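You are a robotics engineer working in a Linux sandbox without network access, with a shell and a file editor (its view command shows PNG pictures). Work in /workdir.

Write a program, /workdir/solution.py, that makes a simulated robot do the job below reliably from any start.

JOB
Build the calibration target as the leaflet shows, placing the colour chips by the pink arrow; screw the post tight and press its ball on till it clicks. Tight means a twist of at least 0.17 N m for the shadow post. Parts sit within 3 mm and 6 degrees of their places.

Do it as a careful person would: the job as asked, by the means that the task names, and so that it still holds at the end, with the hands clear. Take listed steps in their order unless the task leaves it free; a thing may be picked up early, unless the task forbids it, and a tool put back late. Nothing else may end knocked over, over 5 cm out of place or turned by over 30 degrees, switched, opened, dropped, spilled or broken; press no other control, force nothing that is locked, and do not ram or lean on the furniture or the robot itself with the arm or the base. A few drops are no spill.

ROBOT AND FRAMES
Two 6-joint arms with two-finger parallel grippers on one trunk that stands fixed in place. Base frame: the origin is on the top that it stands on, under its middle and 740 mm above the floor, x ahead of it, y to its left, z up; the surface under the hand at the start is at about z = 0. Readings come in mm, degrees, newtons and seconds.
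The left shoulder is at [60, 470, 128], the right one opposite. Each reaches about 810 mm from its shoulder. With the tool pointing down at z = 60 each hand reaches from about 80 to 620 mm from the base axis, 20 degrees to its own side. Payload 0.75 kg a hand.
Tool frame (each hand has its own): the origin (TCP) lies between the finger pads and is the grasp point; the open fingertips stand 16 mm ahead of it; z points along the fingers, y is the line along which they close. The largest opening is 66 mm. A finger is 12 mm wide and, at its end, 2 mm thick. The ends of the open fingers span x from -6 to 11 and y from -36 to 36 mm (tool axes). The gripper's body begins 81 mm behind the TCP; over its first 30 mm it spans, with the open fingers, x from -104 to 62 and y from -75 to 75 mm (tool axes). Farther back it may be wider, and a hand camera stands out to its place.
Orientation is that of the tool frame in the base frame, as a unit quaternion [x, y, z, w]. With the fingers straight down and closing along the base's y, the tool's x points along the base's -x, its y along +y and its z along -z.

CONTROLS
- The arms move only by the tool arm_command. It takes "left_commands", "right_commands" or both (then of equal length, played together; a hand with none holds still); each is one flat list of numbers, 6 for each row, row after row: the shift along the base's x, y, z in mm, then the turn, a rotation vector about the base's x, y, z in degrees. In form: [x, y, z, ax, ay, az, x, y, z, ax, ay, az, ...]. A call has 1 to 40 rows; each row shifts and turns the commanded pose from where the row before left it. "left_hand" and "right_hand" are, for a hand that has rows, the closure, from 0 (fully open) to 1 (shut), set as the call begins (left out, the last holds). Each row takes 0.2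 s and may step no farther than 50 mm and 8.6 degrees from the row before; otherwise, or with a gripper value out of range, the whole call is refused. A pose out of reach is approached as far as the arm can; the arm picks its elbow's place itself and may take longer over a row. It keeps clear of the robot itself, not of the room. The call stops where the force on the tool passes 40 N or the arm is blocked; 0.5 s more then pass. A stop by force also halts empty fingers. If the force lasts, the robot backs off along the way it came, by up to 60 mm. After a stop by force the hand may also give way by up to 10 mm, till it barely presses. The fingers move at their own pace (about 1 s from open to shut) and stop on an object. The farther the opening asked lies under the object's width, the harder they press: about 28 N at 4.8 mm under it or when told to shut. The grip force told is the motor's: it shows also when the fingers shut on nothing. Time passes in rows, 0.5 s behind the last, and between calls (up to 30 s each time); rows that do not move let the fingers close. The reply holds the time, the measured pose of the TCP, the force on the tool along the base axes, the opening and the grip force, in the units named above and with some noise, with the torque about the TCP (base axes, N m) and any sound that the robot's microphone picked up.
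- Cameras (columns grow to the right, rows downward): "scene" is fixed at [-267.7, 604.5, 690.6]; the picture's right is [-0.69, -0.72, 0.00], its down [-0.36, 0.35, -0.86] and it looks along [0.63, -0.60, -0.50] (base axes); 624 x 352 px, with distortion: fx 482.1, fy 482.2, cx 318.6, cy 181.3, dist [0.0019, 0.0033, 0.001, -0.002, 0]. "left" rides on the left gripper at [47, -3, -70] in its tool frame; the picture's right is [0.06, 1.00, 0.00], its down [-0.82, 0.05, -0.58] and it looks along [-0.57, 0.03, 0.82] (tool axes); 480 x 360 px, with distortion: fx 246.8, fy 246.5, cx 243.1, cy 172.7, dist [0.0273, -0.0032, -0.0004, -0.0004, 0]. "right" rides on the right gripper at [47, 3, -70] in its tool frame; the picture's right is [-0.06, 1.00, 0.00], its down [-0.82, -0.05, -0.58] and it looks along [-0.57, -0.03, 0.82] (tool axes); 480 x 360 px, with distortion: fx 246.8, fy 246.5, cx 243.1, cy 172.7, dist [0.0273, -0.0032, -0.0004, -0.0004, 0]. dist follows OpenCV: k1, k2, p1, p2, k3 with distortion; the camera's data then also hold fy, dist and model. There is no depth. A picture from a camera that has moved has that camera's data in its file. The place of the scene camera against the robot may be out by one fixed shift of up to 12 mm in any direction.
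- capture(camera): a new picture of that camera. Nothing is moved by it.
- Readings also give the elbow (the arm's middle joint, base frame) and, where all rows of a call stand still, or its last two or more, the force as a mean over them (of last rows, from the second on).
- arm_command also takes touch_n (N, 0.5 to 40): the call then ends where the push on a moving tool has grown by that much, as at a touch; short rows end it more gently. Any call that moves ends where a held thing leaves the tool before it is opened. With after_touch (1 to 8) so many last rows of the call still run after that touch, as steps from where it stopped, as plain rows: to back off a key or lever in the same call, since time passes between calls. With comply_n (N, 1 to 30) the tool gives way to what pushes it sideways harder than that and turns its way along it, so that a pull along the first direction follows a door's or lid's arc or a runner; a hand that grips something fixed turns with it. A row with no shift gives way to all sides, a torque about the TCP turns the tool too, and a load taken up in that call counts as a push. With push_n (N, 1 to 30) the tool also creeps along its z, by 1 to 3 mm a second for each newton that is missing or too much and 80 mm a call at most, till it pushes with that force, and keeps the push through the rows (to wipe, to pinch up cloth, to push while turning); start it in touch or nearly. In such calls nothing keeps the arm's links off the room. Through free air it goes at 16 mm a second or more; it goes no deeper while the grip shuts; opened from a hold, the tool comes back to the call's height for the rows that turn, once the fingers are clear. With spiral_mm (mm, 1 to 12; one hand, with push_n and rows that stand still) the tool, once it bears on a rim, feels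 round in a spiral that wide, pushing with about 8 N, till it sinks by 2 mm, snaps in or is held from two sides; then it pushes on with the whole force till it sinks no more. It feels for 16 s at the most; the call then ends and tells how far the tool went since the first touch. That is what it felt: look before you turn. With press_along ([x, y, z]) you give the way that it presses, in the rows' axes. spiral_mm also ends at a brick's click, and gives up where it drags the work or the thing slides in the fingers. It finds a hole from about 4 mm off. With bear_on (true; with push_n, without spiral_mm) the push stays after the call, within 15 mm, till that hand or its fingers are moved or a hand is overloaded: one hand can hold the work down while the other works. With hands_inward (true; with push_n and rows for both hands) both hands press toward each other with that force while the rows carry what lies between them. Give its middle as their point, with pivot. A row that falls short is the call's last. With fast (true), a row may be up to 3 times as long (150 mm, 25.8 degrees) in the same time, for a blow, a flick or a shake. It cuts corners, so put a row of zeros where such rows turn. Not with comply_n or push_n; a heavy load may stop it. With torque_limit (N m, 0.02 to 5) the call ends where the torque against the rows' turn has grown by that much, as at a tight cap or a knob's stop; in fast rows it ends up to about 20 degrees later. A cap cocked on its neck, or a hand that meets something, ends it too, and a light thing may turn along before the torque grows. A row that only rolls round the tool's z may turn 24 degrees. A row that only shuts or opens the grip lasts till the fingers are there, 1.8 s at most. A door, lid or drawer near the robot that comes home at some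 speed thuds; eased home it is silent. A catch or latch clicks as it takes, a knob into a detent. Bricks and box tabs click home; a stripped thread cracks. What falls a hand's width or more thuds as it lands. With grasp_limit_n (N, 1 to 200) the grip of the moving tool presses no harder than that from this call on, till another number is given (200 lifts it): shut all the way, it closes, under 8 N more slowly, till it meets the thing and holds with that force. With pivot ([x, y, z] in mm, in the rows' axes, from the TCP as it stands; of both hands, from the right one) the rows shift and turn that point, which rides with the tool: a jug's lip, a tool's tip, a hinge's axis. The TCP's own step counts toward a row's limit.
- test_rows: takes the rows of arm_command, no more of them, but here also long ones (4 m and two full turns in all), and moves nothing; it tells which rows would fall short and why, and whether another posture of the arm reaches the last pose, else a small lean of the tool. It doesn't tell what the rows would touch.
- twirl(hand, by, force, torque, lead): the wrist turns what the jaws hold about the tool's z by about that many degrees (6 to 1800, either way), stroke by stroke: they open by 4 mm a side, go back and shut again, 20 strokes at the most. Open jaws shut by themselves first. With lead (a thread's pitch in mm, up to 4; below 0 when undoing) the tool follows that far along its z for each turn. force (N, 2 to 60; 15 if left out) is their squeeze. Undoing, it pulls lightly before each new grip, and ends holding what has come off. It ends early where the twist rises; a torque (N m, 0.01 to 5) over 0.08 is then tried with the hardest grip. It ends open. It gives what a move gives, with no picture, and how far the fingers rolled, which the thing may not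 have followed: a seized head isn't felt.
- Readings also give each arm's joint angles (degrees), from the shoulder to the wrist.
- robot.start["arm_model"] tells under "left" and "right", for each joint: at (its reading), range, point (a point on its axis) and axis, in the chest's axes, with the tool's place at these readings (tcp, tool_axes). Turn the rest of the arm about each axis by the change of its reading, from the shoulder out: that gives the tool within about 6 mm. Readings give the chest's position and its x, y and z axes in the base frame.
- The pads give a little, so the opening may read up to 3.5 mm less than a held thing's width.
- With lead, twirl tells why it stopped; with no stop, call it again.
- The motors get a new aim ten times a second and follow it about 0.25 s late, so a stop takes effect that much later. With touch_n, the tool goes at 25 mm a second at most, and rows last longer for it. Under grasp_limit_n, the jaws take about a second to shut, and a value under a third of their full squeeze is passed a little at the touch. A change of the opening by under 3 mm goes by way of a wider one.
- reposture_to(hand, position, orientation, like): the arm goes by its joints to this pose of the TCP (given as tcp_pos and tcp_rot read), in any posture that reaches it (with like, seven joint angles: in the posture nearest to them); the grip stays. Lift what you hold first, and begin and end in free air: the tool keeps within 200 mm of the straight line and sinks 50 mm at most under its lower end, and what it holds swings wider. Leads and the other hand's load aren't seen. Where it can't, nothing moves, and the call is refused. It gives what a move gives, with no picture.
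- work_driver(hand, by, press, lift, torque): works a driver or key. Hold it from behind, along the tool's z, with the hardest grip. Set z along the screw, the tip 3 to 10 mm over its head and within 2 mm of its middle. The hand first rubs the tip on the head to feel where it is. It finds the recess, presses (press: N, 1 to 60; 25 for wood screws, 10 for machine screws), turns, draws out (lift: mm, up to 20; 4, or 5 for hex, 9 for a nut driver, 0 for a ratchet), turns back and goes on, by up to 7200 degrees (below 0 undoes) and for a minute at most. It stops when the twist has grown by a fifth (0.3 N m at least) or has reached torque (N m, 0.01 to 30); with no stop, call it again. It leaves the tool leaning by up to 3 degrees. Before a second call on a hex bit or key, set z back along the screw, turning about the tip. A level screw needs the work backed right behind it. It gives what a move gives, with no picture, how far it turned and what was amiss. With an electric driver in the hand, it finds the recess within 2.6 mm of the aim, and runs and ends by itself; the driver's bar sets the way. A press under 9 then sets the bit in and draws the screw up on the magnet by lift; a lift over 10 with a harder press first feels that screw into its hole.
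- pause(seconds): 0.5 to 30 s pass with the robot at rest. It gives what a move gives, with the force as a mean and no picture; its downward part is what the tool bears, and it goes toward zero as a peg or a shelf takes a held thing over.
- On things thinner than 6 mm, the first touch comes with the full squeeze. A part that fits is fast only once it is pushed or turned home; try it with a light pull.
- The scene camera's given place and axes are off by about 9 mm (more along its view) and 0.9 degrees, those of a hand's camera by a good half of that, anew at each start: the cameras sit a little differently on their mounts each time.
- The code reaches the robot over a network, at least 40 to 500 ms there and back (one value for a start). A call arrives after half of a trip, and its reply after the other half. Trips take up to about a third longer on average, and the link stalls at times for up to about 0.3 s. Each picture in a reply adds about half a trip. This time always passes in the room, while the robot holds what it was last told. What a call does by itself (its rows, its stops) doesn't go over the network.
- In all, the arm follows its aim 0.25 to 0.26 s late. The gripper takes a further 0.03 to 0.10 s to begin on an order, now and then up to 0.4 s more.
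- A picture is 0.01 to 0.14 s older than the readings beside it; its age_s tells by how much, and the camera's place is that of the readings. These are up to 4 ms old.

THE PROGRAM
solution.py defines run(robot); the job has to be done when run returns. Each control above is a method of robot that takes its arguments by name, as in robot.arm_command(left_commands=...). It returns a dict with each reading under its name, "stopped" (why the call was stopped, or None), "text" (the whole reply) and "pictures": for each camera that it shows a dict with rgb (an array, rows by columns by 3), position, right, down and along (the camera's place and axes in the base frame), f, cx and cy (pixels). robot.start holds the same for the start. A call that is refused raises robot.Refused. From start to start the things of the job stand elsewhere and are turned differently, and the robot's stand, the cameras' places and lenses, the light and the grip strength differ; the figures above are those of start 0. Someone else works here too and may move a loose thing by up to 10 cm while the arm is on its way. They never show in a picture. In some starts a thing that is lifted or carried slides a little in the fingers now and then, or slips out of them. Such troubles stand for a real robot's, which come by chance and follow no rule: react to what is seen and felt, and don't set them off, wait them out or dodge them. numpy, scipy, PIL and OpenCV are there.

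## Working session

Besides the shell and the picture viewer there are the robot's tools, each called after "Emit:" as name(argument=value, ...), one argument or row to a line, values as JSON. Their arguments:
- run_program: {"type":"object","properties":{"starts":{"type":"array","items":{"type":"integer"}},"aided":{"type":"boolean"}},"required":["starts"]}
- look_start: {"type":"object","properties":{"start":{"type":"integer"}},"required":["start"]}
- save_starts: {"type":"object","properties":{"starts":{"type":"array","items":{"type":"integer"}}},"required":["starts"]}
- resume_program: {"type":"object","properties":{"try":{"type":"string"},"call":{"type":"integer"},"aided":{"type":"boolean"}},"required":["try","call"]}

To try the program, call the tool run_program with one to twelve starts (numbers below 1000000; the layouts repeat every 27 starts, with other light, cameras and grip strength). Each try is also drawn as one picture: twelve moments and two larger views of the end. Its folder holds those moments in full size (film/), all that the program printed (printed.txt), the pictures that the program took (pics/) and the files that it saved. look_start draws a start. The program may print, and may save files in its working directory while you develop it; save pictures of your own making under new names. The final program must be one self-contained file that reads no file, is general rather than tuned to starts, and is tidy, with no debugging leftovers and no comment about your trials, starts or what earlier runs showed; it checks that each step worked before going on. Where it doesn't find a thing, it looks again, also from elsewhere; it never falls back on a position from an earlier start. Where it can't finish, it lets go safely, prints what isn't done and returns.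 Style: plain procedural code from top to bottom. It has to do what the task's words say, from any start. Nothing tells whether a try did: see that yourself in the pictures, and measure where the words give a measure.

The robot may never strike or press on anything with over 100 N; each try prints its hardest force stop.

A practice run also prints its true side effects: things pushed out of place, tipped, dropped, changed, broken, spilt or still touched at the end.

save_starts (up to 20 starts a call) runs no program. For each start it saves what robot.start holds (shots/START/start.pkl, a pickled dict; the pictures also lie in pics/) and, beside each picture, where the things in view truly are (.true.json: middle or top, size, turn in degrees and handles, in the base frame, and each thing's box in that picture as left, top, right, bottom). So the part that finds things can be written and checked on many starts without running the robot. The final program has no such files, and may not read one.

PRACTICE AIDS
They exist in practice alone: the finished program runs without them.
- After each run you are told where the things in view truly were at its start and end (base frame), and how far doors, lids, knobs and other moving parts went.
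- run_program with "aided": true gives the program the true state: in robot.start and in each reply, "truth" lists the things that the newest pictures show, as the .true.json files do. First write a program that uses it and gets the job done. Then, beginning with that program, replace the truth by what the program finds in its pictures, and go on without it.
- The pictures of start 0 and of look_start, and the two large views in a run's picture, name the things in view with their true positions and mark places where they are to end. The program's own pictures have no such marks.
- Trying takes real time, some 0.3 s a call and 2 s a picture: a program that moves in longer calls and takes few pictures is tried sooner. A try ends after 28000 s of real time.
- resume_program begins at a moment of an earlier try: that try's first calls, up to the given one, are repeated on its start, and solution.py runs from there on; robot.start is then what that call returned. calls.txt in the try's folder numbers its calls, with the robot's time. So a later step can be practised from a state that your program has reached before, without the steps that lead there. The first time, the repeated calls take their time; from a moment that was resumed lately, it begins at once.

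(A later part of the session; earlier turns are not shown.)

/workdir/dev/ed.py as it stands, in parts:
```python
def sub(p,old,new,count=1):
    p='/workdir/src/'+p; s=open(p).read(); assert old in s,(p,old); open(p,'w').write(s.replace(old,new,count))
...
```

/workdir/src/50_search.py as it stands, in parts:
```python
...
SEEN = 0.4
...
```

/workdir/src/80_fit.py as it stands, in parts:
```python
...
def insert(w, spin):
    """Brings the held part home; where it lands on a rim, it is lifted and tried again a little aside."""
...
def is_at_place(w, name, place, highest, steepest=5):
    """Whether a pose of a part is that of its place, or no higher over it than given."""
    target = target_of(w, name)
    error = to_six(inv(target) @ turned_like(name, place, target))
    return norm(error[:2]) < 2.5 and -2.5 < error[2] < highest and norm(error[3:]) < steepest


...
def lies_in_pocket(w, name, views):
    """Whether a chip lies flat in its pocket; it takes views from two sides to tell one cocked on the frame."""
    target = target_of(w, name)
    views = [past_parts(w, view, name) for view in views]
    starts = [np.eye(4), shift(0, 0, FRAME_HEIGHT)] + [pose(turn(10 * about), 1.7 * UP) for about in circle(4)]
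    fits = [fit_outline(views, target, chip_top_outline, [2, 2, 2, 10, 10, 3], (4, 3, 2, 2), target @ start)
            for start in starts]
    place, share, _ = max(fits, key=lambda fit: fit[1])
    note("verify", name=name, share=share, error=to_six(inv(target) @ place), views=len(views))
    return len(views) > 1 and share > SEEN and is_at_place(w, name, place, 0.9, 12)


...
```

```bash
cd /workdir; cat src/10_core.py src/70_handle.py
```

```text
"""Builds the calibration target: three rings, six colour chips, the shadow post and its ball.

Lengths are in mm, angles in degrees and poses are 4 x 4 matrices. The right hand does the work
and is guided by its own camera, which is first calibrated on its fingers and on the plate.
The dict w holds all that is known about the robot and the table.
"""
import cv2
import numpy as np
from numpy.linalg import inv, norm
from scipy.ndimage import map_coordinates
from scipy.optimize import least_squares
from scipy.spatial.transform import Rotation

JOINTS = [0, 1, 3, 4, 5, 6]
DEAD_BAND = np.array([0.25, 0.53, 0.38, 0.10, 0.10, 0.22])
MAX_GAP = 66.0
UP = np.array([0.0, 0.0, 1.0])


class Mishap(Exception):
    """An attempt at a step went wrong."""


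# ---------------------------------------------------------------- geometry

def pose(rotation=None, position=(0, 0, 0)):
    result = np.eye(4)
    if rotation is not None:
        result[:3, :3] = rotation
    result[:3, 3] = position
    return result


def turn(vector):
    return Rotation.from_rotvec(vector, degrees=True).as_matrix()


def turn_vector(rotation):
    return Rotation.from_matrix(rotation).as_rotvec(degrees=True)


def yawed(angle, position=(0, 0, 0)):
    return pose(turn([0, 0, angle]), position)


def shift(x, y, z):
    return pose(None, (x, y, z))


def from_six(six):
    return pose(turn(six[3:]), six[:3])


def to_six(transform):
    return np.r_[transform[:3, 3], turn_vector(transform[:3, :3])]


def nudged(place, six):
    """The pose shifted along, and turned about, the axes of the frame that it is given in."""
    return pose(turn(six[3:]) @ place[:3, :3], place[:3, 3] + six[:3])


def difference(place, reference):
    return np.r_[place[:3, 3] - reference[:3, 3], turn_vector(place[:3, :3] @ reference[:3, :3].T)]


def apply(transform, points):
    return np.asarray(points, float) @ transform[:3, :3].T + transform[:3, 3]


def unit(vectors):
    return vectors / np.maximum(norm(vectors, axis=-1, keepdims=True), 1e-9)


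def angle_between(a, b):
    return np.degrees(np.arccos(np.clip(unit(np.asarray(a, float)) @ unit(np.asarray(b, float)), -1, 1)))


def tilt_of(transform):
    return angle_between(transform[:3, 2], [0, 0, 1])


def hand_down(yaw, pitch=0.0, roll=0.0):
    """Tool axes with the fingers down; the camera looks toward yaw, and pitch raises its gaze."""
    return turn([0, 0, yaw]) @ turn([0, -pitch, 0]) @ turn([roll, 0, 0]) @ np.diag([-1.0, 1.0, -1.0])


def grid(*axes):
    return np.stack(np.meshgrid(*axes, indexing="ij"), -1).astype(float)


def circle(count):
    angles = np.arange(count) * 2 * np.pi / count
    return np.c_[np.cos(angles), np.sin(angles), np.zeros(count)]


# ---------------------------------------------------------------- kinematics

def read_arm(start, side):
    model = start["arm_model"][side]
    chest = pose(Rotation.from_matrix(np.transpose(start["chest axes"])).as_matrix(), start["chest position"])
    tool = pose(Rotation.from_matrix(np.transpose(model["tool_axes"])).as_matrix(), model["tcp"])
    return {"at": np.array(model["at"])[JOINTS], "range": np.array(model["range"])[JOINTS],
            "points": apply(chest, model["point"])[JOINTS],
            "axes": unit(np.array(model["axis"])[JOINTS] @ chest[:3, :3].T), "tool": chest @ tool}


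def chain(arm, joints):
    """Tool poses and their Jacobians for rows of joint angles."""
    frames = np.tile(np.eye(4), (len(joints), 1, 1))
    axes, points = [], []
    for j, (axis, point) in enumerate(zip(arm["axes"], arm["points"])):
        axes.append(frames[:, :3, :3] @ axis)
        points.append(frames[:, :3, :3] @ point + frames[:, :3, 3])
        step = np.tile(np.eye(4), (len(joints), 1, 1))
        step[:, :3, :3] = turn(np.outer(joints[:, j] - arm["at"][j], axis))
        step[:, :3, 3] = point - step[:, :3, :3] @ point
        frames = frames @ step
    frames = frames @ arm["tool"]
    axes, points = np.stack(axes, 1), np.stack(points, 1)
    sweeps = np.radians(np.cross(axes, frames[:, None, :3, 3] - points))
    return frames, np.concatenate([sweeps, axes], 2).transpose(0, 2, 1)


def forward(arm, joints):
    frames = chain(arm, np.atleast_2d(joints))[0]
    return frames if np.ndim(joints) == 2 else frames[0]


def inverse(arm, targets, seeds):
    """Joint angles for a stack of tool poses, and whether each is reached."""
    joints = np.array(np.broadcast_to(seeds, (len(targets), 6)), float)
    for _ in range(25):
        frames, jacobian = chain(arm, joints)
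        error = np.c_[targets[:, :3, 3] - frames[:, :3, 3],
                      turn_vector(targets[:, :3, :3] @ frames[:, :3, :3].transpose(0, 2, 1))]
        if np.abs(error).max() < 0.002:
            break
        across = jacobian.transpose(0, 2, 1)
        step = np.linalg.solve(across @ jacobian + 0.002 * np.eye(6), across @ error[..., None])[..., 0]
        joints += step * np.minimum(1, 25 / np.maximum(np.abs(step).max(1, keepdims=True), 1e-9))
    return joints, np.abs(error).max(1) < 0.05


def true_tool(w, joints=None):
    """Where the tool really is at these joint readings."""
    return w["level"] @ forward(w["arm"], (w["joints"] if joints is None else joints) + w["offsets"])


def reach(w, targets):
    """Joint readings for a stack of true tool poses, and each one's room to the joint limits."""
    targets = inv(w["level"]) @ targets
    outward = targets[:, :2, 3] - 200 * targets[:, :2, 2] - w["arm"]["points"][0, :2]
    bearing = np.degrees(np.arctan2(outward[:, 1], outward[:, 0]))
    heading = np.degrees(np.arctan2(-targets[:, 0, 1], targets[:, 1, 1]))
    seeds = np.tile([0.0, 10, 85, 0, 80, 0], (len(targets), 1))
    seeds[:, 0], seeds[:, 5] = bearing, bearing - heading
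    joints, reached = inverse(w["arm"], targets, seeds)
    joints = (joints - w["offsets"] + 180) % 360 - 180
    limits = w["arm"]["range"].copy()
    limits[2, 0], limits[3], limits[4, 0] = 37, (-80, 80), 12
    room = np.minimum(joints - limits[:, 0], limits[:, 1] - joints).min(1)
    return joints, np.where(reached, room, -99.0)


# ---------------------------------------------------------------- motion

def read_pose(reply, side):
    return pose(Rotation.from_quat(reply[side + "_tcp_rot"]).as_matrix(), reply[side + "_tcp_pos"])


def take_reading(w, reply):
    seed = np.array(reply["right_joint angles"])[JOINTS]
    w["joints"] = inverse(w["arm"], read_pose(reply, "right")[None], seed)[0][0]
    w["gap"] = reply["right_finger_gap"]
    w["reply"] = reply
    w["heard"] += str(reply.get("heard", ""))
    return reply


def rows_between(poses):
    rows = []
    for a, b in zip(poses[:-1], poses[1:]):
        row = difference(b, a)
        count = int(max(norm(row[:3]) / 49, norm(row[3:]) / 8.5)) + 1
        rows += [row / count] * count
    return rows


def send(w, rows, gap=None, **options):
    if gap is not None:
        options["right_hand"] = float(np.clip(1 - gap / MAX_GAP, 0, 1))
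    for first in range(0, len(rows), 40):
        commands = np.ravel(rows[first:first + 40]).tolist()
        reply = take_reading(w, w["robot"].arm_command(right_commands=commands, **options))
        if reply["stopped"] or "out of reach" in reply["text"]:
            w["aim"] = w["joints"]
            break
    return reply


def set_aim(w):
    """Gives the arm its aim outright, so that the steps that follow start from a known pose."""
    aim = forward(w["arm"], w["aim"])
    position, orientation = aim[:3, 3].tolist(), Rotation.from_matrix(aim[:3, :3]).as_quat().tolist()
    take_reading(w, w["robot"].reposture_to(hand="right", position=position, orientation=orientation,
                                            like=w["reply"]["right_joint angles"]))


def follow(w, path, gap=None, trust=1.0, **options):
    """Runs through rows of joint angles, aiming past each by the joints' sag and dead band.

    Trust is the share of the final miss that is taken for lasting sag, not for chance or contact.
    """
    before, sag = w["joints"], w["sag"]
    aims, expected, slack = [w["aim"]], before, w["aim"] - before - sag
    for joints in path:
        moving = np.abs(joints - expected) > 0.05
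        slack = np.where(moving, np.sign(joints - expected) * DEAD_BAND, slack)
        if len(aims) == 1:
            aims.append(before + slack + sag)
        expected = np.where(moving, joints, expected)
        aims.append(expected + slack + sag)
    w["aim"] = aims[-1]
    reply = send(w, rows_between(forward(w["arm"], np.array(aims))), gap, **options)
    if w["aim"] is aims[-1]:
        lead = aims[-1] - w["joints"] - sag
        driven = np.abs(np.diff(np.vstack([before, path]), axis=0)).sum(0) > 0.3
        w["sag"] = sag + trust * (lead - np.where(driven, slack, np.clip(lead, -DEAD_BAND, DEAD_BAND)))
    check_hold(w)
    return reply


def nearby_joints(w, tools):
    joints, reached = inverse(w["arm"], inv(w["level"]) @ np.array(tools), w["joints"] + w["offsets"])
    if not reached.all():
        raise Mishap("a move is out of the arm's reach")
    return joints - w["offsets"]


def glide(w, target, step=15.0, **options):
    """Moves the tool along a straight line to a true pose."""
    here = true_tool(w)
    way = difference(target, here)
    count = int(max(norm(way[:3]) / step, norm(way[3:]) / 6)) + 1
    return follow(w, nearby_joints(w, [nudged(here, way * (i + 1) / count) for i in range(count)]), **options)


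def arrive(w, target, way, point, within):
    """Comes to a pose along a way, with the play of every joint taken up.

    The run is repeated until a point of the tool frame ends near enough to its line.
    """
    start, goal = nearby_joints(w, [shift(*(-12 * way)) @ target, target])
    run, sag = np.where(goal < start, -1, 1) * np.maximum(np.abs(goal - start), 0.5), w["sag"]
    for attempt in range(7):
        reply = follow(w, [goal - run * left for left in (1, 1, 0.7, 0.4, 0.15, 0)], trust=0.6 if attempt else 0.9)
        miss = apply(true_tool(w), point) - apply(target, point)
        note("arrive", attempt=attempt, miss=miss, along=miss @ way)
        if attempt and norm(miss) > 7:
            w["sag"] = sag
            raise Mishap("something is in the hand's way")
        if reply["stopped"] or (norm(np.cross(miss, way)) < within * (1 + attempt / 8) and norm(miss) < 4):
            break


def sweep(w, start, goal, step=42.0):
    """Joint angles from one posture to another, with the tool never dipping below its ends."""
    coarse = true_tool(w, np.linspace(start, goal, 21))
    length = norm(np.diff(coarse[:, :3, 3], axis=0), axis=1).max() * 20
    swing = norm(turn_vector(coarse[1:, :3, :3] @ coarse[:-1, :3, :3].transpose(0, 2, 1)), axis=1).max() * 20
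    path = np.linspace(start, goal, int(max(length / step, swing / 7.8)) + 2)[1:]
    frames = true_tool(w, path)
    frames[:, 2, 3] = np.maximum(frames[:, 2, 3], coarse[[0, -1], 2, 3].min())
    lifted, reached = inverse(w["arm"], inv(w["level"]) @ frames, path + w["offsets"])
    return list(np.where((reached & (lifted[:, 2] > 33))[:, None], lifted - w["offsets"], path))


def raised(w, joints, height):
    """The posture with the tool that high, drawn in toward the shoulder if its reach needs that."""
    frame = true_tool(w, joints)
    if frame[2, 3] >= height:
        return joints
    inward = np.r_[unit(w["arm"]["points"][0, :2] - frame[:2, 3]), 0]
    options = [shift(*(inward * d + UP * (height - frame[2, 3]))) @ frame for d in (0, 10, 20, 35, 55, 80, -15, -30)]
    found, room = reach(w, np.array(options))
    found[:, 5] = joints[5] + (found[:, 5] - joints[5] + 180) % 360 - 180
    return found[np.argmax(room > 0)] if (room > 0).any() else joints


def route(w, target, height, step=42.0):
    """Joint angles that lead up to a height, across, and down to a true pose."""
    goal, room = reach(w, target[None])
    if room[0] < 0:
        raise Mishap("a place is out of the arm's reach")
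    stops = [w["joints"], raised(w, w["joints"], height), raised(w, goal[0], height), goal[0]]
    legs = [sweep(w, a, b, step) for a, b in zip(stops[:-1], stops[1:]) if np.abs(a - b).max() > 0.01]
    return np.array([joints for leg in legs for joints in leg + leg[-1:]][:-1] or [goal[0]])


def set_gap(w, gap, **options):
    return send(w, [np.zeros(6)], gap, **options)


def roll_to(w, angle, **options):
    """Turns the wrist alone."""
    path = np.linspace(w["joints"], np.r_[w["joints"][:5], angle], int(abs(angle - w["joints"][5]) / 8) + 2)
    return follow(w, path[1:], trust=0, **options)


def back_away(w, height=130):
    """Lifts the hand clear; an empty one first lets go of whatever it may have closed on."""
    if w["held"] is None:
        set_gap(w, w["gap"] + 16)
    follow(w, sweep(w, w["joints"], raised(w, w["joints"], height), 20))


def park_left_arm(w):
    """Takes the left hand out to its own side, clear of the right arm."""
    arm = read_arm(w["robot"].start, "left")
    for _ in range(3):
        joints = np.array(w["reply"]["left_joint angles"])[JOINTS]
        if abs(joints[0]) < 15:
            return
        rows = rows_between(forward(arm, np.linspace(joints, [0, -5, 80, 0, 105, 0], 20)))
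        take_reading(w, w["robot"].arm_command(left_commands=np.ravel(rows[:40]).tolist()))
    raise Mishap("the left arm does not get out of the way")


# ---------------------------------------------------------------- picking up and laying down

def look_at(w, point, distance, earlier=()):
    """A view of a point from a free pose, if possible along another line than some earlier views."""
    heading = np.degrees(np.arctan2(-true_tool(w)[0, 1], true_tool(w)[1, 1]))
    angles = grid(np.arange(-180, 180, 30), (-18, 0, 15, 30, 42)).reshape(-1, 2)
    tools = np.array([aimed_at(w, point, distance, heading + yaw, pitch) for yaw, pitch in angles])
    lines = unit(point - (tools @ w["mount"])[:, :3, 3])
    cost = rate_poses(w, tools, MAX_GAP, least=12) + np.abs(angles[:, 0]) / 150 + np.abs(lines[:, 2] + 0.85) * 6
    for view in earlier:
        cost += np.maximum(55 - angle_between(lines, point - view["camera"][:3, 3]), 0) / 12
    if not np.isfinite(cost.min()):
        raise Mishap("there is no place to look from")
    travel(w, tools[cost.argmin()], None if w["held"] else MAX_GAP)
    return look(w)


def look_around(w, point, distance, count, earlier=()):
    """Adds views of a point to some earlier ones, each along a line of its own."""
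    views = list(earlier)
    for _ in range(count):
        views.append(look_at(w, point, distance, views))
    return views


def locate(w, name):
    """Makes sure where a part lies, searching ever wider for it; gives the close views of it."""
    for _ in range(6):
        if name not in w["parts"]:
            take_stock(w, survey(w))
        if name not in w["parts"]:
            w["false_spots"] = []
            continue
        known = w["parts"][name]
        views = look_around(w, known[:3, 3], 175 + 35 * (name == "post"), {"ball": 3, "post": 2}.get(name, 1))
        place, share = pose_at(w, views, name, known[:3, 3], known)
        if place is not None and norm(place[:3, 3] - known[:3, 3]) > 4:
            place, share = pose_at(w, views, name, place[:3, 3], place)
        note("locate", name=name, share=share, place=place, known=known)
        if share > SEEN:
            w["parts"][name] = turned_to_hole(views, place, known) if name == "ball" else place
            return views
        del w["parts"][name]
        views = look_around(w, known[:3, 3] * [1, 1, 0], 290, 2, views)
        place, share = find_part(w, views, name, known[:3, 3], 150)
        note("look_for", name=name, share=share, place=place, known=known)
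        if share > SEEN and norm(place[:3, 3] - known[:3, 3]) > 2:
            w["parts"][name] = place
        else:
            w["false_spots"].append(known[:3, 3])
    raise Mishap(f"the {name} was not found")


def check_hold(w):
    """Notices a part that has left the fingers, and guesses that it lies below them."""
    name = w["held"]
    if name and (w["gap"] < width_of(name) - 7 or "left the tool" in str(w["reply"]["stopped"])):
        place = true_tool(w) @ w["grip"]
        if clearance(w, apply(place, hull_of(name))).min() > 3:
            place = shift(*place[:2, 3], surface(w, place[:3, 3]) + HALF_HEIGHT[kind_of(name)])
        w["held"], w["parts"][name] = None, place
        raise Mishap(f"the {name} slipped out of the fingers")


def drag_clear(w, name):
    """Draws a part toward open ground, with the shut fingers on top of it."""
    place = w["parts"][name]
    hull = apply(place, hull_of(name))
    others = dict(w, parts={other: at for other, at in w["parts"].items() if other != name})
    way = max(30 * circle(12), key=lambda way: clearance(others, hull + np.linspace(0, way, 5)[:, None]).mean())
    top = [*place[:2, 3], hull[:, 2].max() - 2.5]
    tools = [backed_off(pose(hand_down(yaw, pitch), top), FINGERTIP)
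             for yaw in range(0, 360, 30) for pitch in range(-30, 31, 15)]
    cost = rate_poses(others, tools, 0, [way, 30 * UP])
    if not np.isfinite(cost.min()):
        raise Mishap(f"the hand cannot get at the {name}")
    tool = tools[cost.argmin()]
    travel(w, shift(0, 0, 30) @ tool, 0)
    arrive(w, shift(0, 0, 8) @ tool, -UP, [0, 0, FINGERTIP], 2)
    for step in (UP * (tool - true_tool(w))[2, 3], way, 30 * UP):
        glide(w, shift(*step) @ true_tool(w), 4, trust=0)
        note("drag", step=step, at=true_tool(w)[:3, 3] - tool[:3, 3], force=w["reply"]["right_force"])
    w["parts"][name] = shift(*way) @ place


def is_askew(w, name):
    """Whether the shut fingers have a part by its corners."""
    return w["gap"] > width_of(name) + 1.5


def pick_up(w, name, views):
    """Grasps a part after a last look at it from just above, and lifts it."""
    failed = w["tried"]
    for attempt in range(3):
        planned = w["parts"][name]
        grasp = choose_grasp(w, name, failed)
        if grasp is None:
            drag_clear(w, name)
            raise Mishap(f"the {name} lay too hemmed in to be grasped")
        symmetry, pitch, gap = grasp
        hold = symmetry @ grip_pose(name, pitch)
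        w["tried"] = failed + [planned @ hold]
        travel(w, backed_off(planned @ hold, APPROACH), gap)
        views.append(look(w))
        place, share = pose_at(w, views, name, planned[:3, 3], planned)
        here = share > 0 and fit_outline(views[-1:], place, outline_of(name), [0.5] * 6, (2,))[1]
        note("pregrasp", name=name, share=share, here=here, place=place, planned=planned, pitch=pitch, gap=gap)
        if share < SEEN or here < SEEN:
            raise Mishap(f"the {name} has been moved")
        w["parts"][name] = place = turned_like(name, place, planned)
        change = difference(place, planned)
        if norm(change[:3]) < 2 + 1.5 * attempt and norm(change[3:]) < 6 + 3 * attempt:
            break
    else:
        raise Mishap(f"the {name} does not show clearly")
    tool = place @ hold
    arrive(w, backed_off(tool, 15), tool[:3, 2], [0, 0, 12], 0.9)
    glide(w, true_tool(w) @ shift(0, 0, (inv(true_tool(w)) @ tool)[2, 3]), 4, trust=0)
    miss = (inv(tool) @ true_tool(w))[:3, 3]
    note("descended", name=name, miss=miss)
    if miss[2] < -3.5 or norm(miss[:2]) > 3.5:
        glide(w, backed_off(tool, APPROACH), trust=0)
        raise Mishap(f"the fingers met something on their way to the {name}")
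    set_gap(w, 0)
    note("closed", name=name, gap=w["gap"])
    span = np.ptp(apply(inv(tool) @ place, hull_of(name))[:, 1])
    if not width_of(name) - 4.5 < w["gap"] < max(span, width_of(name)) + 1.5:
        let_go(w, gap)
        raise Mishap(f"the fingers did not close on the {name}")
    held = turned_like(name, place, place @ symmetry) if is_askew(w, name) else place @ symmetry
    del w["parts"][name]
    w.update(held=name, grip=inv(true_tool(w)) @ held, false_spots=[], tried=[], heard="")
    w["grip"][1, 3] = 0
    glide(w, shift(0, 0, 30) @ true_tool(w), 10)


def measure_grip(w, view):
    """Sees how the held part sits between the fingers, as it may have slid there."""
    name, views = w["held"], [dict(view, camera=w["mount"])]
    outline, pivot, starts = outline_of(name), [0, 0, FINGERTIP - 4], []
    slides = grid(np.arange(-8, 8.1), [0], np.arange(-3, 9.1, 1.5)).reshape(-1, 3)
    for pitch in [0] if name == "ball" else range(-40, 41, 10):
        axes = turn([0, pitch, 0]) @ w["grip"][:3, :3]
        points = pivot + turn([0, pitch, 0]) @ (w["grip"][:3, 3] - pivot) + slides
        match = match_outline(views, outline, axes, points)
        starts.append((match.max(), pose(axes, points[match.argmax()])))
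    grip, share, _ = fit_outline(views, w["grip"], outline, [1.5, 1, 0.7, 1.5, 2, 1.5], (5, 3, 2, 2))
    likeliest = max(starts, key=lambda start: start[0])[1]
    slid, better, _ = fit_outline(views, likeliest, outline, [2, 1, 2, 2, 6, 2], (4, 3, 2, 2))
    note("grip", name=name, before=w["grip"], grip=grip, share=share, slid=slid, better=better, joints=view["joints"], gap=view["gap"])
    w["grip"] = slid if better > share + 0.05 else grip
    return max(share, better) > SEEN


def let_go(w, gap):
    set_gap(w, gap)
    w["held"] = None
    glide(w, backed_off(true_tool(w), APPROACH), 10)


def lay_down(w):
    """Sets the held part on the board, from where it can be taken again with a better grip."""
    name = w["held"]
    measure_grip(w, look(w))
    rest = choose_rest(w)
    travel(w, shift(0, 0, 25) @ rest @ inv(w["grip"]))
    measure_grip(w, look(w))
    arrive(w, shift(0, 0, 4) @ rest @ inv(w["grip"]), -UP, [0, 0, 12], 3)
    glide(w, shift(0, 0, rest[2, 3] - (true_tool(w) @ w["grip"])[2, 3] - 0.7) @ true_tool(w), 1.5, trust=0)
    if name == "ball" and tilt_of(rest) > 45:
        glide(w, shift(*(4 * unit(rest[:3, 2] * [1, 1, 0]))) @ true_tool(w), 1, trust=0)
    w["parts"][name] = true_tool(w) @ w["grip"]
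    note("rest", name=name, rest=rest, at=w["parts"][name])
    let_go(w, opening(name, 12))
```

```bash
cd /workdir; cat src/85_run.py; cat dev/final.py; cat dev/ed.py; grep -n "^SEEN\|^FRAME_HEIGHT\|^APPROACH\|^STUD_HEIGHT" src/*.py
```

```text
# ---------------------------------------------------------------- the job

def prepare(w):
    """Looks the table over, calibrates the hand's camera and finds the board and the parts."""
    park_left_arm(w)
    set_aim(w)
    views = survey(w)
    w["finger_mount"] = w["mount"] = mount_from_fingers(w, views)
    if not find_plate(w, [locate_view(w, view) for view in views]):
        raise Mishap("the plate was not found")
    views = [locate_view(w, view) for view in views + calibrate(w)]
    find_board(w, views)
    take_stock(w, views)
    note("stock", parts=w["parts"], plate=w["plate"], board=w["board"])
    return True


def fit_part(w, name):
    """One attempt at a step of the leaflet; says whether the step is done."""
    if name not in w["placed"]:
        bring(w, name)
        if name not in w["placed"]:
            return False
    if name == "post" and w["twist"] < TIGHT:
        confirm(w, name, THREAD_START)
        tighten_post(w)
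    confirm(w, name)
    return True


def inspect(w):
    """Looks the finished target over, and takes any part that has left its place off the list."""
    views = look_around(w, target_of(w, "post")[:3, 3], 220, 3)
    for view in views:
        measure_plate(w, view)
    for name in [*CHIP_POCKETS, "ball"]:
        if name in w["placed"] and not shows_in_place(w, name, views):
            confirm(w, name)
    return True


def persist(w, step, *arguments, attempts=12):
    """Tries a step until it is done, backing away after each mishap; says whether it is done."""
    for _ in range(attempts):
        try:
            if w["upset"]:
                w["upset"] = False
                back_away(w)
            if step(w, *arguments):
                return True
        except (Mishap, np.linalg.LinAlgError, w["robot"].Refused) as mishap:
            print(f"Mishap: {mishap}")
            note("mishap", text=str(mishap))
            w["upset"] = True
    return False


def put_down_anywhere(w):
    """Lowers the held part straight onto what is below it and lets go."""
    hull = apply(true_tool(w) @ w["grip"], hull_of(w["held"]))
    glide(w, shift(0, 0, (surface(w, hull) - hull[:, 2]).max()) @ true_tool(w), 5, trust=0, touch_n=15)
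    let_go(w, opening(w["held"], 12))


def run(robot):
    w = new_world(robot)
    done = persist(w, prepare, attempts=3)
    for _ in range(2):
        for name in ORDER:
            if done and name not in w["placed"]:
                done = persist(w, fit_part, name)
                note("checkpoint", name=name, w=w)
        if done:
            persist(w, inspect, attempts=3)
        if len(w["placed"]) == len(ORDER):
            break
    for way in (lay_down, put_down_anywhere):
        if w["held"]:
            persist(w, way, attempts=1)
    persist(w, back_away, 200, attempts=1)
    undone = [f"the {name} is not fitted" for name in ORDER if name not in w["placed"]]
    if w["twist"] < TIGHT:
        undone.append("the post is not tight")
    if undone:
        print("Not done: " + ", ".join(undone))
    else:
        print(f"The calibration target is built; the post was tightened with {w['twist']:.2f} N m.")
import glob,re,ast,sys
src=''.join(open(f).read() for f in sorted(glob.glob('/workdir/src/[0-8]*.py')))
src=''.join(l for l in src.splitlines(True) if not re.match(r'\s*note\(',l))
assert 'note(' not in src
tree=ast.parse(src)
loads={n.id for n in ast.walk(tree) if isinstance(n,ast.Name) and isinstance(n.ctx,ast.Load)}
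for n in tree.body:
    names=[n.name] if isinstance(n,(ast.FunctionDef,ast.ClassDef)) else [t.id for t in n.targets if isinstance(t,ast.Name)] if isinstance(n,ast.Assign) else [a.asname or a.name for a in n.names] if isinstance(n,(ast.Import,ast.ImportFrom)) else []
    for x in names:
        if x not in loads and x!='run': print('unused',x)
    if isinstance(n,ast.FunctionDef):
        L={m.id for m in ast.walk(n) if isinstance(m,ast.Name) and isinstance(m.ctx,ast.Load)}
        S={m.id for m in ast.walk(n) if isinstance(m,ast.Name) and isinstance(m.ctx,ast.Store)}|{a.arg for a in n.args.args}
        for x in S-L-{'_'}: print('unused local',n.name,x)
import builtins
defined={n.name for n in ast.walk(tree) if isinstance(n,(ast.FunctionDef,ast.ClassDef))}|{n.id for n in ast.walk(tree) if isinstance(n,ast.Name) and isinstance(n.ctx,ast.Store)}|{a.arg for a in ast.walk(tree) if isinstance(a,ast.arg)}|{a.asname or a.name for a in ast.walk(tree) if isinstance(a,ast.alias)}|set(dir(builtins))|{'mishap'}
print('undefined',loads-defined)
for i,l in enumerate(src.splitlines(),1):
    if len(l)>120: print(i,len(l),l.strip()[:60])
open('/workdir/solution.py','w').write(src); print(len(src.splitlines()),'lines')
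def sub(p,old,new,count=1):
    p='/workdir/src/'+p; s=open(p).read(); assert old in s,(p,old); open(p,'w').write(s.replace(old,new,count))
def between(p,a,b,new):
    p='/workdir/src/'+p; s=open(p).read(); i=s.index(a); j=s.index(b,i) if b else len(s); open(p,'w').write(s[:i]+new+s[j:])
src/30_plate.py:13:FRAME_HEIGHT = 5.0
src/30_plate.py:14:STUD_HEIGHT = 24.0
src/50_search.py:91:SEEN = 0.4
src/60_grasp.py:6:APPROACH = 45.0
```

```bash
cd /workdir; cat dev/show.py; ls runs/046* | head -30; python3 dev/show.py 046_start130 2>&1 | grep -i "verify\|Mishap" | head -60
```

```text
"""show.py run [kinds]: the notes of a run"""
from off import *
d=glob.glob('/workdir/runs/'+sys.argv[1]+'*')[0]; L,N=run_log(d); kinds=sys.argv[2:]
f=lambda x: np.round(x,1)
for i,k,n in N:
    if kinds and k not in kinds and n.get('name','').split(' ')[0] not in kinds: continue
    s=n.get('name','')[:6]
    if k in('locate','look_for'): print(i,k,s,round(n['share'],2),None if n['place'] is None else (f(n['place'][:3,3]),round(tilt_of(n['place'])),f(n['place'][:3,3]-n['known'][:3,3])))
    elif k=='pregrasp': print(i,k,s,round(n['share'],2),round(float(n['here']),2),None if n['place'] is None else (f(n['place'][:3,3]-n['planned'][:3,3]),round(tilt_of(n['place']))),'pitch',n['pitch'],'gap',n['gap'])
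    elif k=='grip': print(i,k,s,round(n['share'],2),f(difference(n['grip'],n['before'])),'|',round(n['better'],2),f(difference(n['slid'],n['before'])),'at',f(n['grip'][:3,3]))
    elif k=='plate': print(i,k,round(n['share'],2),round(n['count']),f(to_six(inv(n['before'])@n['plate'])))
    elif k=='rest': print(i,k,s,f(n['rest'][:3,3]),round(tilt_of(n['rest'])),f(difference(n['at'],n['rest'])))
    elif k=='stock': print(i,k,'plate',f(to_six(n['plate'])),'board',f(to_six(n['board'])),{a[:6]:(np.round(b[:3,3]).astype(int).tolist(),round(tilt_of(b))) for a,b in n['parts'].items()})
    else: print(i,k,s,{a:(np.round(b,2) if not isinstance(b,(str,type(None))) else b) for a,b in n.items() if a!='name'})
runs/046_start122:
calls.txt
film
film.png
log.pkl
pics
printed.txt
solution.py
w_ball.pkl
w_black.pkl
w_blue.pkl
w_green.pkl
w_grey.pkl
w_orange.pkl
w_post.pkl
w_purple.pkl
w_ready.pkl
w_red.pkl
w_white.pkl
w_yellow.pkl

runs/046_start123:
calls.txt
film
film.png
log.pkl
pics
printed.txt
solution.py
w_ball.pkl
73 verify black  {'share': 0.7, 'error': array([-0.36,  0.42, -0.23, -0.34, -0.12,  0.  ]), 'first': 0.7}
95 verify grey r {'share': 0.86, 'error': array([-0.6 , -0.76,  0.11,  1.01, -0.26,  0.  ]), 'first': 0.86}
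116 verify white  {'share': 0.83, 'error': array([-1.9 , -0.65, -0.57,  0.72, -0.7 ,  0.  ]), 'first': 0.83}
139 verify yellow {'share': 0.39, 'error': array([-0.36, -0.4 , -0.1 , -0.49,  1.08, -0.72]), 'views': 1}
141 verify yellow {'share': 0.38, 'error': array([ 0.12,  0.8 , -2.51,  3.12,  5.07,  2.2 ]), 'views': 2}
143 verify yellow {'share': 0.44, 'error': array([1.68, 0.31, 0.48, 2.77, 3.27, 1.32]), 'views': 3}
162 verify orange {'share': 0.81, 'error': array([-2.11, -0.58,  1.58, -0.42, 19.89,  2.06]), 'views': 1}
164 verify orange {'share': 0.74, 'error': array([-2.17,  0.18,  2.46,  0.14, 20.57,  1.9 ]), 'views': 2}
166 verify orange {'share': 0.72, 'error': array([-2.2 ,  0.06,  2.46, -0.23, 21.47,  1.88]), 'views': 3}
166 mishap  {'text': 'the orange chip does not sit right'}
202 verify orange {'share': 0.72, 'error': array([-0.12,  0.27, -0.72, -0.99, -0.61,  0.04]), 'views': 1}
204 verify orange {'share': 0.68, 'error': array([-0.18,  0.26, -0.75, -0.94, -0.16, -0.21]), 'views': 2}
225 verify red ch {'share': 0.73, 'error': array([-0.23, -0.15, -0.51, -0.43,  1.5 ,  0.43]), 'views': 1}
227 verify red ch {'share': 0.66, 'error': array([-0.2 , -0.  , -0.61, -0.25,  0.54,  0.15]), 'views': 2}
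260 verify purple {'share': 0.76, 'error': array([  0.75,  -0.86,   0.71,  -0.94, -19.98,   0.05]), 'views': 1}
262 verify purple {'share': 0.67, 'error': array([  1.04,  -0.16,   2.41,  -0.04, -19.97,   0.29]), 'views': 2}
264 verify purple {'share': 0.68, 'error': array([  1.09,  -0.26,   2.25,  -0.23, -20.12,   0.05]), 'views': 3}
264 mishap  {'text': 'the purple chip does not sit right'}
284 verify purple {'share': 0.67, 'error': array([-0.19,  0.33,  0.1 , -0.27,  0.61, -0.35]), 'views': 1}
286 verify purple {'share': 0.68, 'error': array([-0.14,  0.33, -0.68,  0.59, -0.37,  0.21]), 'views': 2}
305 verify blue c {'share': 0.69, 'error': array([-0.54, -0.84,  0.32, -1.09,  2.74,  1.15]), 'views': 1}
307 verify blue c {'share': 0.66, 'error': array([ 0.37,  0.08, -1.14,  0.01,  0.49,  0.12]), 'views': 2}
328 verify green  {'share': 0.7, 'error': array([ 0.75,  0.  ,  1.57, -1.92, -1.15,  0.41]), 'views': 1}
330 verify green  {'share': 0.66, 'error': array([-0.06,  0.42, -0.14,  0.45,  0.45, -0.54]), 'views': 2}
353 verify post {'share': 0.6, 'error': array([-0.14, -0.34,  2.31,  0.25, -0.05,  0.  ]), 'first': 0.58}
440 verify post {'share': 0.76, 'error': array([ 0.43, -0.36, -0.5 ,  0.12,  0.66,  0.  ]), 'first': 0.76}
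464 verify ball {'share': 0.84, 'error': array([ 0.45, -0.25, -0.56,  0.  , -0.  ,  0.  ]), 'first': 0.84}
470 verify yellow {'share': 0.36, 'error': array([ 2.79, -0.63,  0.88, -4.88,  5.51,  2.43]), 'views': 3}
471 verify yellow {'share': 0.64, 'error': array([ 4.52, -0.42,  0.76,  3.75,  1.42,  0.17]), 'views': 1}
473 verify yellow {'share': 0.33, 'error': array([-0.84,  0.63, -0.65, -3.22,  3.42,  1.01]), 'views': 2}
475 verify yellow {'share': 0.32, 'error': array([-0.83,  0.86, -0.99, -4.57,  1.68,  0.  ]), 'views': 3}
475 mishap  {'text': 'the yellow chip does not sit right'}
483 verify orange {'share': 0.67, 'error': array([ 0.77,  0.16, -0.96,  6.56,  0.01,  0.57]), 'views': 3}
483 verify red ch {'share': 0.69, 'error': array([-0.48, -0.04, -0.66,  2.52,  1.67, -0.2 ]), 'views': 3}
483 verify purple {'share': 0.62, 'error': array([-0.13,  0.12, -0.6 , -2.62,  4.24, -0.35]), 'views': 3}
483 verify blue c {'share': 0.68, 'error': array([-0.13,  0.57, -0.93,  0.73,  1.36,  0.17]), 'views': 3}
483 verify green  {'share': 0.62, 'error': array([-0.33, -0.35, -0.68, -2.6 ,  2.72, -0.83]), 'views': 3}
483 verify ball {'share': 0.84, 'error': array([ 0.46, -0.43, -0.39, -0.  , -0.  ,  0.  ]), 'first': 0.84}
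506 verify yellow {'share': 0.59, 'error': array([-0.38,  0.49, -0.65,  0.51,  4.28,  0.07]), 'views': 1}
508 verify yellow {'share': 0.65, 'error': array([ 0.25,  0.41, -1.02,  0.09, -0.5 , -0.18]), 'views': 2}
514 verify yellow {'share': 0.66, 'error': array([ 0.33,  0.24, -0.96, -3.75, -1.04,  0.57]), 'views': 3}
514 verify orange {'share': 0.67, 'error': array([ 0.75,  0.21, -0.86,  0.34, -1.56, -0.51]), 'views': 3}
514 verify red ch {'share': 0.65, 'error': array([-0.34, -0.19, -0.44, -0.38,  1.82, -0.15]), 'views': 3}
514 verify purple {'share': 0.65, 'error': array([ 0.54,  0.46, -0.48, -1.79, -0.3 ,  0.01]), 'views': 3}
514 verify blue c {'share': 0.63, 'error': array([ 0.68,  0.6 , -0.91,  1.49, -0.35,  0.28]), 'views': 3}
514 verify green  {'share': 0.62, 'error': array([-0.14,  0.04, -0.13,  5.67,  1.04,  0.14]), 'views': 3}
514 verify ball {'share': 0.85, 'error': array([-0.29, -0.4 , -0.23,  0.  , -0.  , -0.  ]), 'first': 0.85}
```

```bash
cd /workdir; python3 - <<'E'
import sys; sys.path.insert(0,'dev')
from ed import *
sub('80_fit.py',"return len(views) > 1 and share > SEEN and is_at_place(w, name, place, 0.9, 12)","return len(views) > 1 and share > 0.5 and is_at_place(w, name, place, 0.9, 12)")
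E
python3 dev/show.py 046_start122 2>&1 | awk '$1>=505 && $1<=600' | cut -c1-200; cat dev/exp24.py
```

```text
505 arrive  {'attempt': 2, 'miss': array([-2.06,  1.7 ,  2.15]), 'along': -2.29}
506 arrive  {'attempt': 3, 'miss': array([ 1.14, -0.74,  2.1 ]), 'along': -2.01}
507 arrive  {'attempt': 4, 'miss': array([-0.13, -0.43, -3.3 ]), 'along': 3.28}
508 grip green  0.61 [-0.6 -0.1 -0.3 -0.2 -0.1  0.1] | 0.67 [ 0.1 -0.3 -1.5 -0.2  0.1  0.3] at [-0.2 -0.3 13.3]
508 plate 0.76 39 [-0.3 -0.  -0.1  0.   0.1  0. ]
508 line_up green  {'miss': array([ 0.1 , -0.57]), 'height': 5.35}
509 sunk green  {'to': 1.7, 'at': array([ 0.35, -0.53,  4.29]), 'force': array([-0.9,  1.2, 12.8])}
510 sunk green  {'to': 9.0, 'at': array([-0.01, -0.64,  6.19]), 'force': array([-1.1,  1.3, -4.5])}
511 arrive  {'attempt': 0, 'miss': array([-0.98,  1.28,  3.35]), 'along': -3.41}
512 arrive  {'attempt': 1, 'miss': array([ 0.49, -0.84, -2.55]), 'along': 2.57}
513 arrive  {'attempt': 2, 'miss': array([-1.59, -1.48,  3.3 ]), 'along': -3.42}
514 arrive  {'attempt': 3, 'miss': array([ 0.61, -0.36, -2.81]), 'along': 2.84}
515 grip green  0.75 [ 0.1  0.2  0.  -0.1  0.3  0.2] | 0.78 [ 2.3  0.  -1.7  0.1  0.5 -0.3] at [ 0.6 -0.3 12.2]
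515 plate 0.77 38 [0.  0.3 0.1 0.1 0.1 0.1]
515 line_up green  {'miss': array([-0.32, -0.59]), 'height': 4.44}
516 sunk green  {'to': 1.7, 'at': array([ 0.23, -0.29,  3.92]), 'force': array([-2.9, -1.3, 13.8])}
517 sunk green  {'to': 9.0, 'at': array([ 0.5 , -0.6 ,  5.99]), 'force': array([-2.5, -1.1, -2.3])}
518 arrive  {'attempt': 0, 'miss': array([-1.75,  0.9 ,  2.8 ]), 'along': -2.91}
519 arrive  {'attempt': 1, 'miss': array([ 1.8 ,  0.09, -2.61]), 'along': 2.74}
520 arrive  {'attempt': 2, 'miss': array([ 1.66,  0.08, -2.61]), 'along': 2.73}
521 arrive  {'attempt': 3, 'miss': array([-0.63, -0.63,  3.35]), 'along': -3.39}
522 grip green  0.66 [ 0.1 -0.2 -0.   0.   0.1 -0.1] | 0.66 [ 1.  -0.  -1.7  0.1 -0.  -0.1] at [ 0.7 -0.5 12.1]
522 plate 0.71 39 [ 0.2 -0.4 -0.2  0.   0.1 -0. ]
522 line_up green  {'miss': array([-0.79,  0.07]), 'height': 10.35}
523 sunk green  {'to': 1.7, 'at': array([-0.4 ,  0.68,  9.69]), 'force': array([-0.6,  0.8, 25.7])}
524 sunk green  {'to': 9.0, 'at': array([-0.49,  0.52,  9.7 ]), 'force': array([ 0.6,  4.9, 14.4])}
525 arrive  {'attempt': 0, 'miss': array([-2.04,  0.81,  2.93]), 'along': -3.06}
526 arrive  {'attempt': 1, 'miss': array([ 0.31,  0.36, -3.06]), 'along': 3.08}
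527 grip green  0.66 [ 0.7  0.2 -0.2 -0.5  0.1  0.9] | 0.72 [ 0.3  0.  -0.2  0.2  3.3  0. ] at [ 1.4 -0.3 11.9]
527 plate 0.79 39 [ 0.2 -0.1 -0.3  0.   0.1  0. ]
527 line_up green  {'miss': array([-0.66, -0.07]), 'height': 4.36}
528 sunk green  {'to': 1.7, 'at': array([-0.1 , -0.45,  4.25]), 'force': array([-2.1,  1.7, 17. ])}
529 sunk green  {'to': 9.0, 'at': array([ 0.2 , -0.38,  4.93]), 'force': array([-3.1,  0.5, -2.1])}
530 arrive  {'attempt': 0, 'miss': array([ 0.98, -1.41, -2.46]), 'along': 2.51}
531 arrive  {'attempt': 1, 'miss': array([ 1.16, -0.61, -2.07]), 'along': 2.14}
532 arrive  {'attempt': 2, 'miss': array([ 0.86, -0.53, -0.88]), 'along': 0.93}
533 arrive  {'attempt': 3, 'miss': array([ 0.89, -0.73, -0.92]), 'along': 0.98}
534 arrive  {'attempt': 4, 'miss': array([ 0.67, -0.51, -0.14]), 'along': 0.18}
535 arrive  {'attempt': 5, 'miss': array([-0.44,  0.62,  3.29]), 'along': -3.31}
536 grip green  0.64 [ 0.3 -0.2 -0.5 -0.  -0.3 -0.1] | 0.8 [  0.5  -0.   -2.7  -0.  -18.7   0. ] at [ 1.4 -0.6 11.3]
536 plate 0.73 36 [-0.2 -0.1  0.2  0.   0.   0. ]
536 line_up green  {'miss': array([3.56, 0.33]), 'height': 12.71}
537 arrive  {'attempt': 0, 'miss': array([-2.72,  1.16,  6.8 ]), 'along': -6.96}
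538 arrive  {'attempt': 1, 'miss': array([-2.51,  0.56,  4.99]), 'along': -5.15}
539 arrive  {'attempt': 2, 'miss': array([-1.93,  0.49,  2.9 ]), 'along': -3.03}
540 arrive  {'attempt': 3, 'miss': array([-0.63,  1.42,  2.41]), 'along': -2.42}
541 arrive  {'attempt': 4, 'miss': array([-0.24,  1.43,  2.  ]), 'along': -2.0}
542 arrive  {'attempt': 5, 'miss': array([0.78, 2.48, 1.52]), 'along': -1.42}
543 arrive  {'attempt': 6, 'miss': array([0.54, 1.33, 1.3 ]), 'along': -1.24}
544 grip green  0.65 [ 0.5 -0.  -0.3 -0.2  1.1  0.2] | 0.72 [-0.5  0.1  2.4  0.4  0.1 -0.6] at [ 2.  -0.4  8.9]
544 plate 0.8 59 [-0.3  0.1  0.1  0.  -0.2 -0.3]
544 line_up green  {'miss': array([-0.05,  0.13]), 'height': 6.01}
545 sunk green  {'to': 1.7, 'at': array([ 0.05, -0.63,  3.16]), 'force': array([1.6, 1.2, 1.9])}
546 sunk green  {'to': -1.3, 'at': array([ 0.07, -0.59,  3.05]), 'force': array([ 1. ,  1.8, 28. ])}
547 sunk green  {'to': 9.0, 'at': array([ 0.34, -0.57,  3.13]), 'force': array([-0.2, -2.1,  5. ])}
548 arrive  {'attempt': 0, 'miss': array([ 1.31,  2.05, -2.79]), 'along': 2.9}
549 arrive  {'attempt': 1, 'miss': array([ 0.42,  0.19, -4.04]), 'along': 4.06}
550 arrive  {'attempt': 2, 'miss': array([ 1.34, -2.52, -0.58]), 'along': 0.65}
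551 arrive  {'attempt': 3, 'miss': array([ 0.21, -1.81, -0.41]), 'along': 0.4}
552 arrive  {'attempt': 4, 'miss': array([ 0.57,  0.62, -3.96]), 'along': 4.0}
553 arrive  {'attempt': 5, 'miss': array([ 0.06, -0.35, -2.34]), 'along': 2.33}
554 grip green  0.52 [ 0.3 -0.   0.3  0.  -0.9 -0. ] | 0.51 [-2.   0.   5.6  0.1 10.6 -0. ] at [ 1.3 -0.4 11.9]
554 plate 0.8 62 [-0.  -0.1  0.2  0.  -0.2  0.1]
554 line_up green  {'miss': array([-0.76, -0.39]), 'height': 4.79}
555 arrive  {'attempt': 0, 'miss': array([ 0.37, -0.82, -2.07]), 'along': 2.08}
556 arrive  {'attempt': 1, 'miss': array([ 1.33,  0.34, -0.54]), 'along': 0.65}
557 arrive  {'attempt': 2, 'miss': array([ 0.34, -0.22, -0.27]), 'along': 0.3}
558 grip green  0.76 [-0.4  0.  -0.2  0.1 -3.1 -0.1] | 0.59 [ 1.5 -0.  -3.6 -0.2  0.3  0.2] at [ 0.9 -0.4 11.6]
558 plate 0.82 62 [ 0.1 -0.1 -0.1  0.  -0.1 -0. ]
558 line_up green  {'miss': array([ 0.76, -0.53]), 'height': 6.52}
559 arrive  {'attempt': 0, 'miss': array([ 0.41, -0.45,  0.82]), 'along': -0.79}
560 arrive  {'attempt': 1, 'miss': array([ 0.36,  0.25, -0.66]), 'along': 0.69}
561 grip green  0.84 [ 0.   0.  -0.1 -0.  -0.6  0. ] | 0.64 [-1.7 -0.   7.2 -0.  23.7  0. ] at [ 0.9 -0.4 11.5]
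561 plate 0.81 63 [-0.3  0.2  0.2 -0.  -0.   0. ]
561 line_up green  {'miss': array([ 0.38, -0.33]), 'height': 6.33}
562 sunk green  {'to': 1.7, 'at': array([ 0.02, -0.67,  2.63]), 'force': array([0.9, 2.4, 7. ])}
563 sunk green  {'to': -1.3, 'at': array([ 0.01, -0.67,  2.53]), 'force': array([-0.7, -0.6, 12.7])}
566 plate 0.79 73 [ 0.1 -0.1 -0.1  0.   0.  -0.1]
566 verify green  {'share': 0.63, 'error': array([ 0.28, -0.14, -0.03, -2.82,  2.05, -0.3 ]), 'views': 1}
568 plate 0.87 57 [ 0.7  1.2 -0.9 -0.1 -0.1  0.2]
568 verify green  {'share': 0.63, 'error': array([ 0.02, -0.04, -0.85, -2.29,  0.79, -0.35]), 'views': 2}
572 locate post 0.67 (array([ 385.5, -183.3,   43.2]), 0, array([-0.1,  0.2,  1.3]))
574 pregrasp post 0.65 0.69 (array([ 0.1, -0.3, -0.2]), 0) pitch 0.0 gap 40.0
575 arrive  {'attempt': 0, 'miss': array([-0.08,  1.98,  0.32]), 'along': -0.32}
576 arrive  {'attempt': 1, 'miss': array([ 0.35, -1.14,  1.45]), 'along': -1.46}
577 arrive  {'attempt': 2, 'miss': array([ 0.16, -1.13, -0.23]), 'along': 0.22}
578 arrive  {'attempt': 3, 'miss': array([-0.71, -0.11, -0.37]), 'along': 0.37}
579 descended post {'miss': array([ 1.39,  0.7 , -1.52])}
580 closed post {'gap': 23.3}
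583 grip post 0.77 [ 0.1  0.1  0.2 -0.3  0.4  0. ] | 0.76 [ 0.   0.1  0.3 -0.3  0.5  0. ] at [ -1.6   0.1 -10. ]
583 plate 0.77 51 [-0.3 -0.4  0.7  0.1  0.  -0. ]
584 arrive  {'attempt': 0, 'miss': array([ 1.43, -0.45,  0.38]), 'along': -0.27}
585 arrive  {'attempt': 1, 'miss': array([0.51, 0.03, 0.96]), 'along': -0.91}
586 grip post 0.74 [-0.  -0.   0.2  0.1  0.5 -0. ] | 0.74 [-0.1 -0.   0.2  0.1  0.6 -0. ] at [-1.6  0.1 -9.9]
586 plate 0.7 46 [-0.  -0.1 -0.1  0.   0.1 -0.1]
586 line_up post {'miss': array([0.4, 1. ]), 'height': 13.81}
587 arrive  {'attempt': 0, 'miss': array([-0.16, -0.76,  0.35]), 'along': -0.37}
588 arrive  {'attempt': 1, 'miss': array([ 0.31,  1.5 , -0.15]), 'along': 0.19}
589 arrive  {'attempt': 2, 'miss': array([-0.7 ,  0.29, -0.45]), 'along': 0.4}
590 arrive  {'attempt': 3, 'miss': array([-1.18, -0.39,  0.65]), 'along': -0.74}
591 arrive  {'attempt': 4, 'miss': array([0.76, 0.17, 0.17]), 'along': -0.11}
592 grip post 0.73 [-0.2  0.   0.1 -0.1  0.1  0. ] | 0.73 [-0.2  0.   0.2 -0.1  0.2  0. ] at [-1.7  0.2 -9.7]
592 plate 0.66 42 [-0.  -0.   0.1  0.   0.  -0. ]
592 line_up post {'miss': array([0.08, 0.68]), 'height': 12.69}
593 sunk post {'to': 8, 'at': array([0.69, 0.69, 8.77]), 'force': array([-2.1, -0.6,  5.5])}
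594 sunk post {'to': 4, 'at': array([-0.23,  0.17,  3.2 ]), 'force': array([-2.8,  0.9,  5.4])}
595 thread  {'height': 2.08}
598 plate 0.69 53 [-0.3 -0.1  0.5  0.  -0.   0. ]
598 verify post {'share': 0.57, 'error': array([-0.06,  0.17,  2.15, -0.05, -0.02,  0.  ]), 'first': 0.57}


_RNG=np.random.default_rng(7); _DONE=set(); _insert=insert
def insert(w,spin):
    name=w['held']
    if name not in CHIP_POCKETS or name in _DONE: return _insert(w,spin)
    _DONE.add(name); a=_RNG.integers(4)*np.pi/2; size=_RNG.uniform(1.6,2.3); aside=size*np.array([np.cos(a),np.sin(a)])
    line_up(w,spin,RIMS[name][0]+2,aside); sink_to(w,1.7,2); sink_to(w,-1.3,2)
    print(name,'forced, h',round(held_height(w),1)); return True
```

```bash
cd /workdir; python3 dev/final.py; cp solution.py dev/solution_047.py; grep -n "exp\|_RNG\|note" solution.py | head
```

```text
undefined set()
1850 lines
216:    aims, expected, slack = [w["aim"]], before, w["aim"] - before - sag
218:        moving = np.abs(joints - expected) > 0.05
219:        slack = np.where(moving, np.sign(joints - expected) * DEAD_BAND, slack)
222:        expected = np.where(moving, joints, expected)
223:        aims.append(expected + slack + sag)
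458:    merit = np.where(peak, slope[:, 1:-1], 0) * np.exp(-(steps[1:-1] / span) ** 2)
469:    Spread is the expected error along and about the views' axes. Gives the pose, the share of
495:        good = trust * np.exp(-(left / 1.0) ** 2)
```

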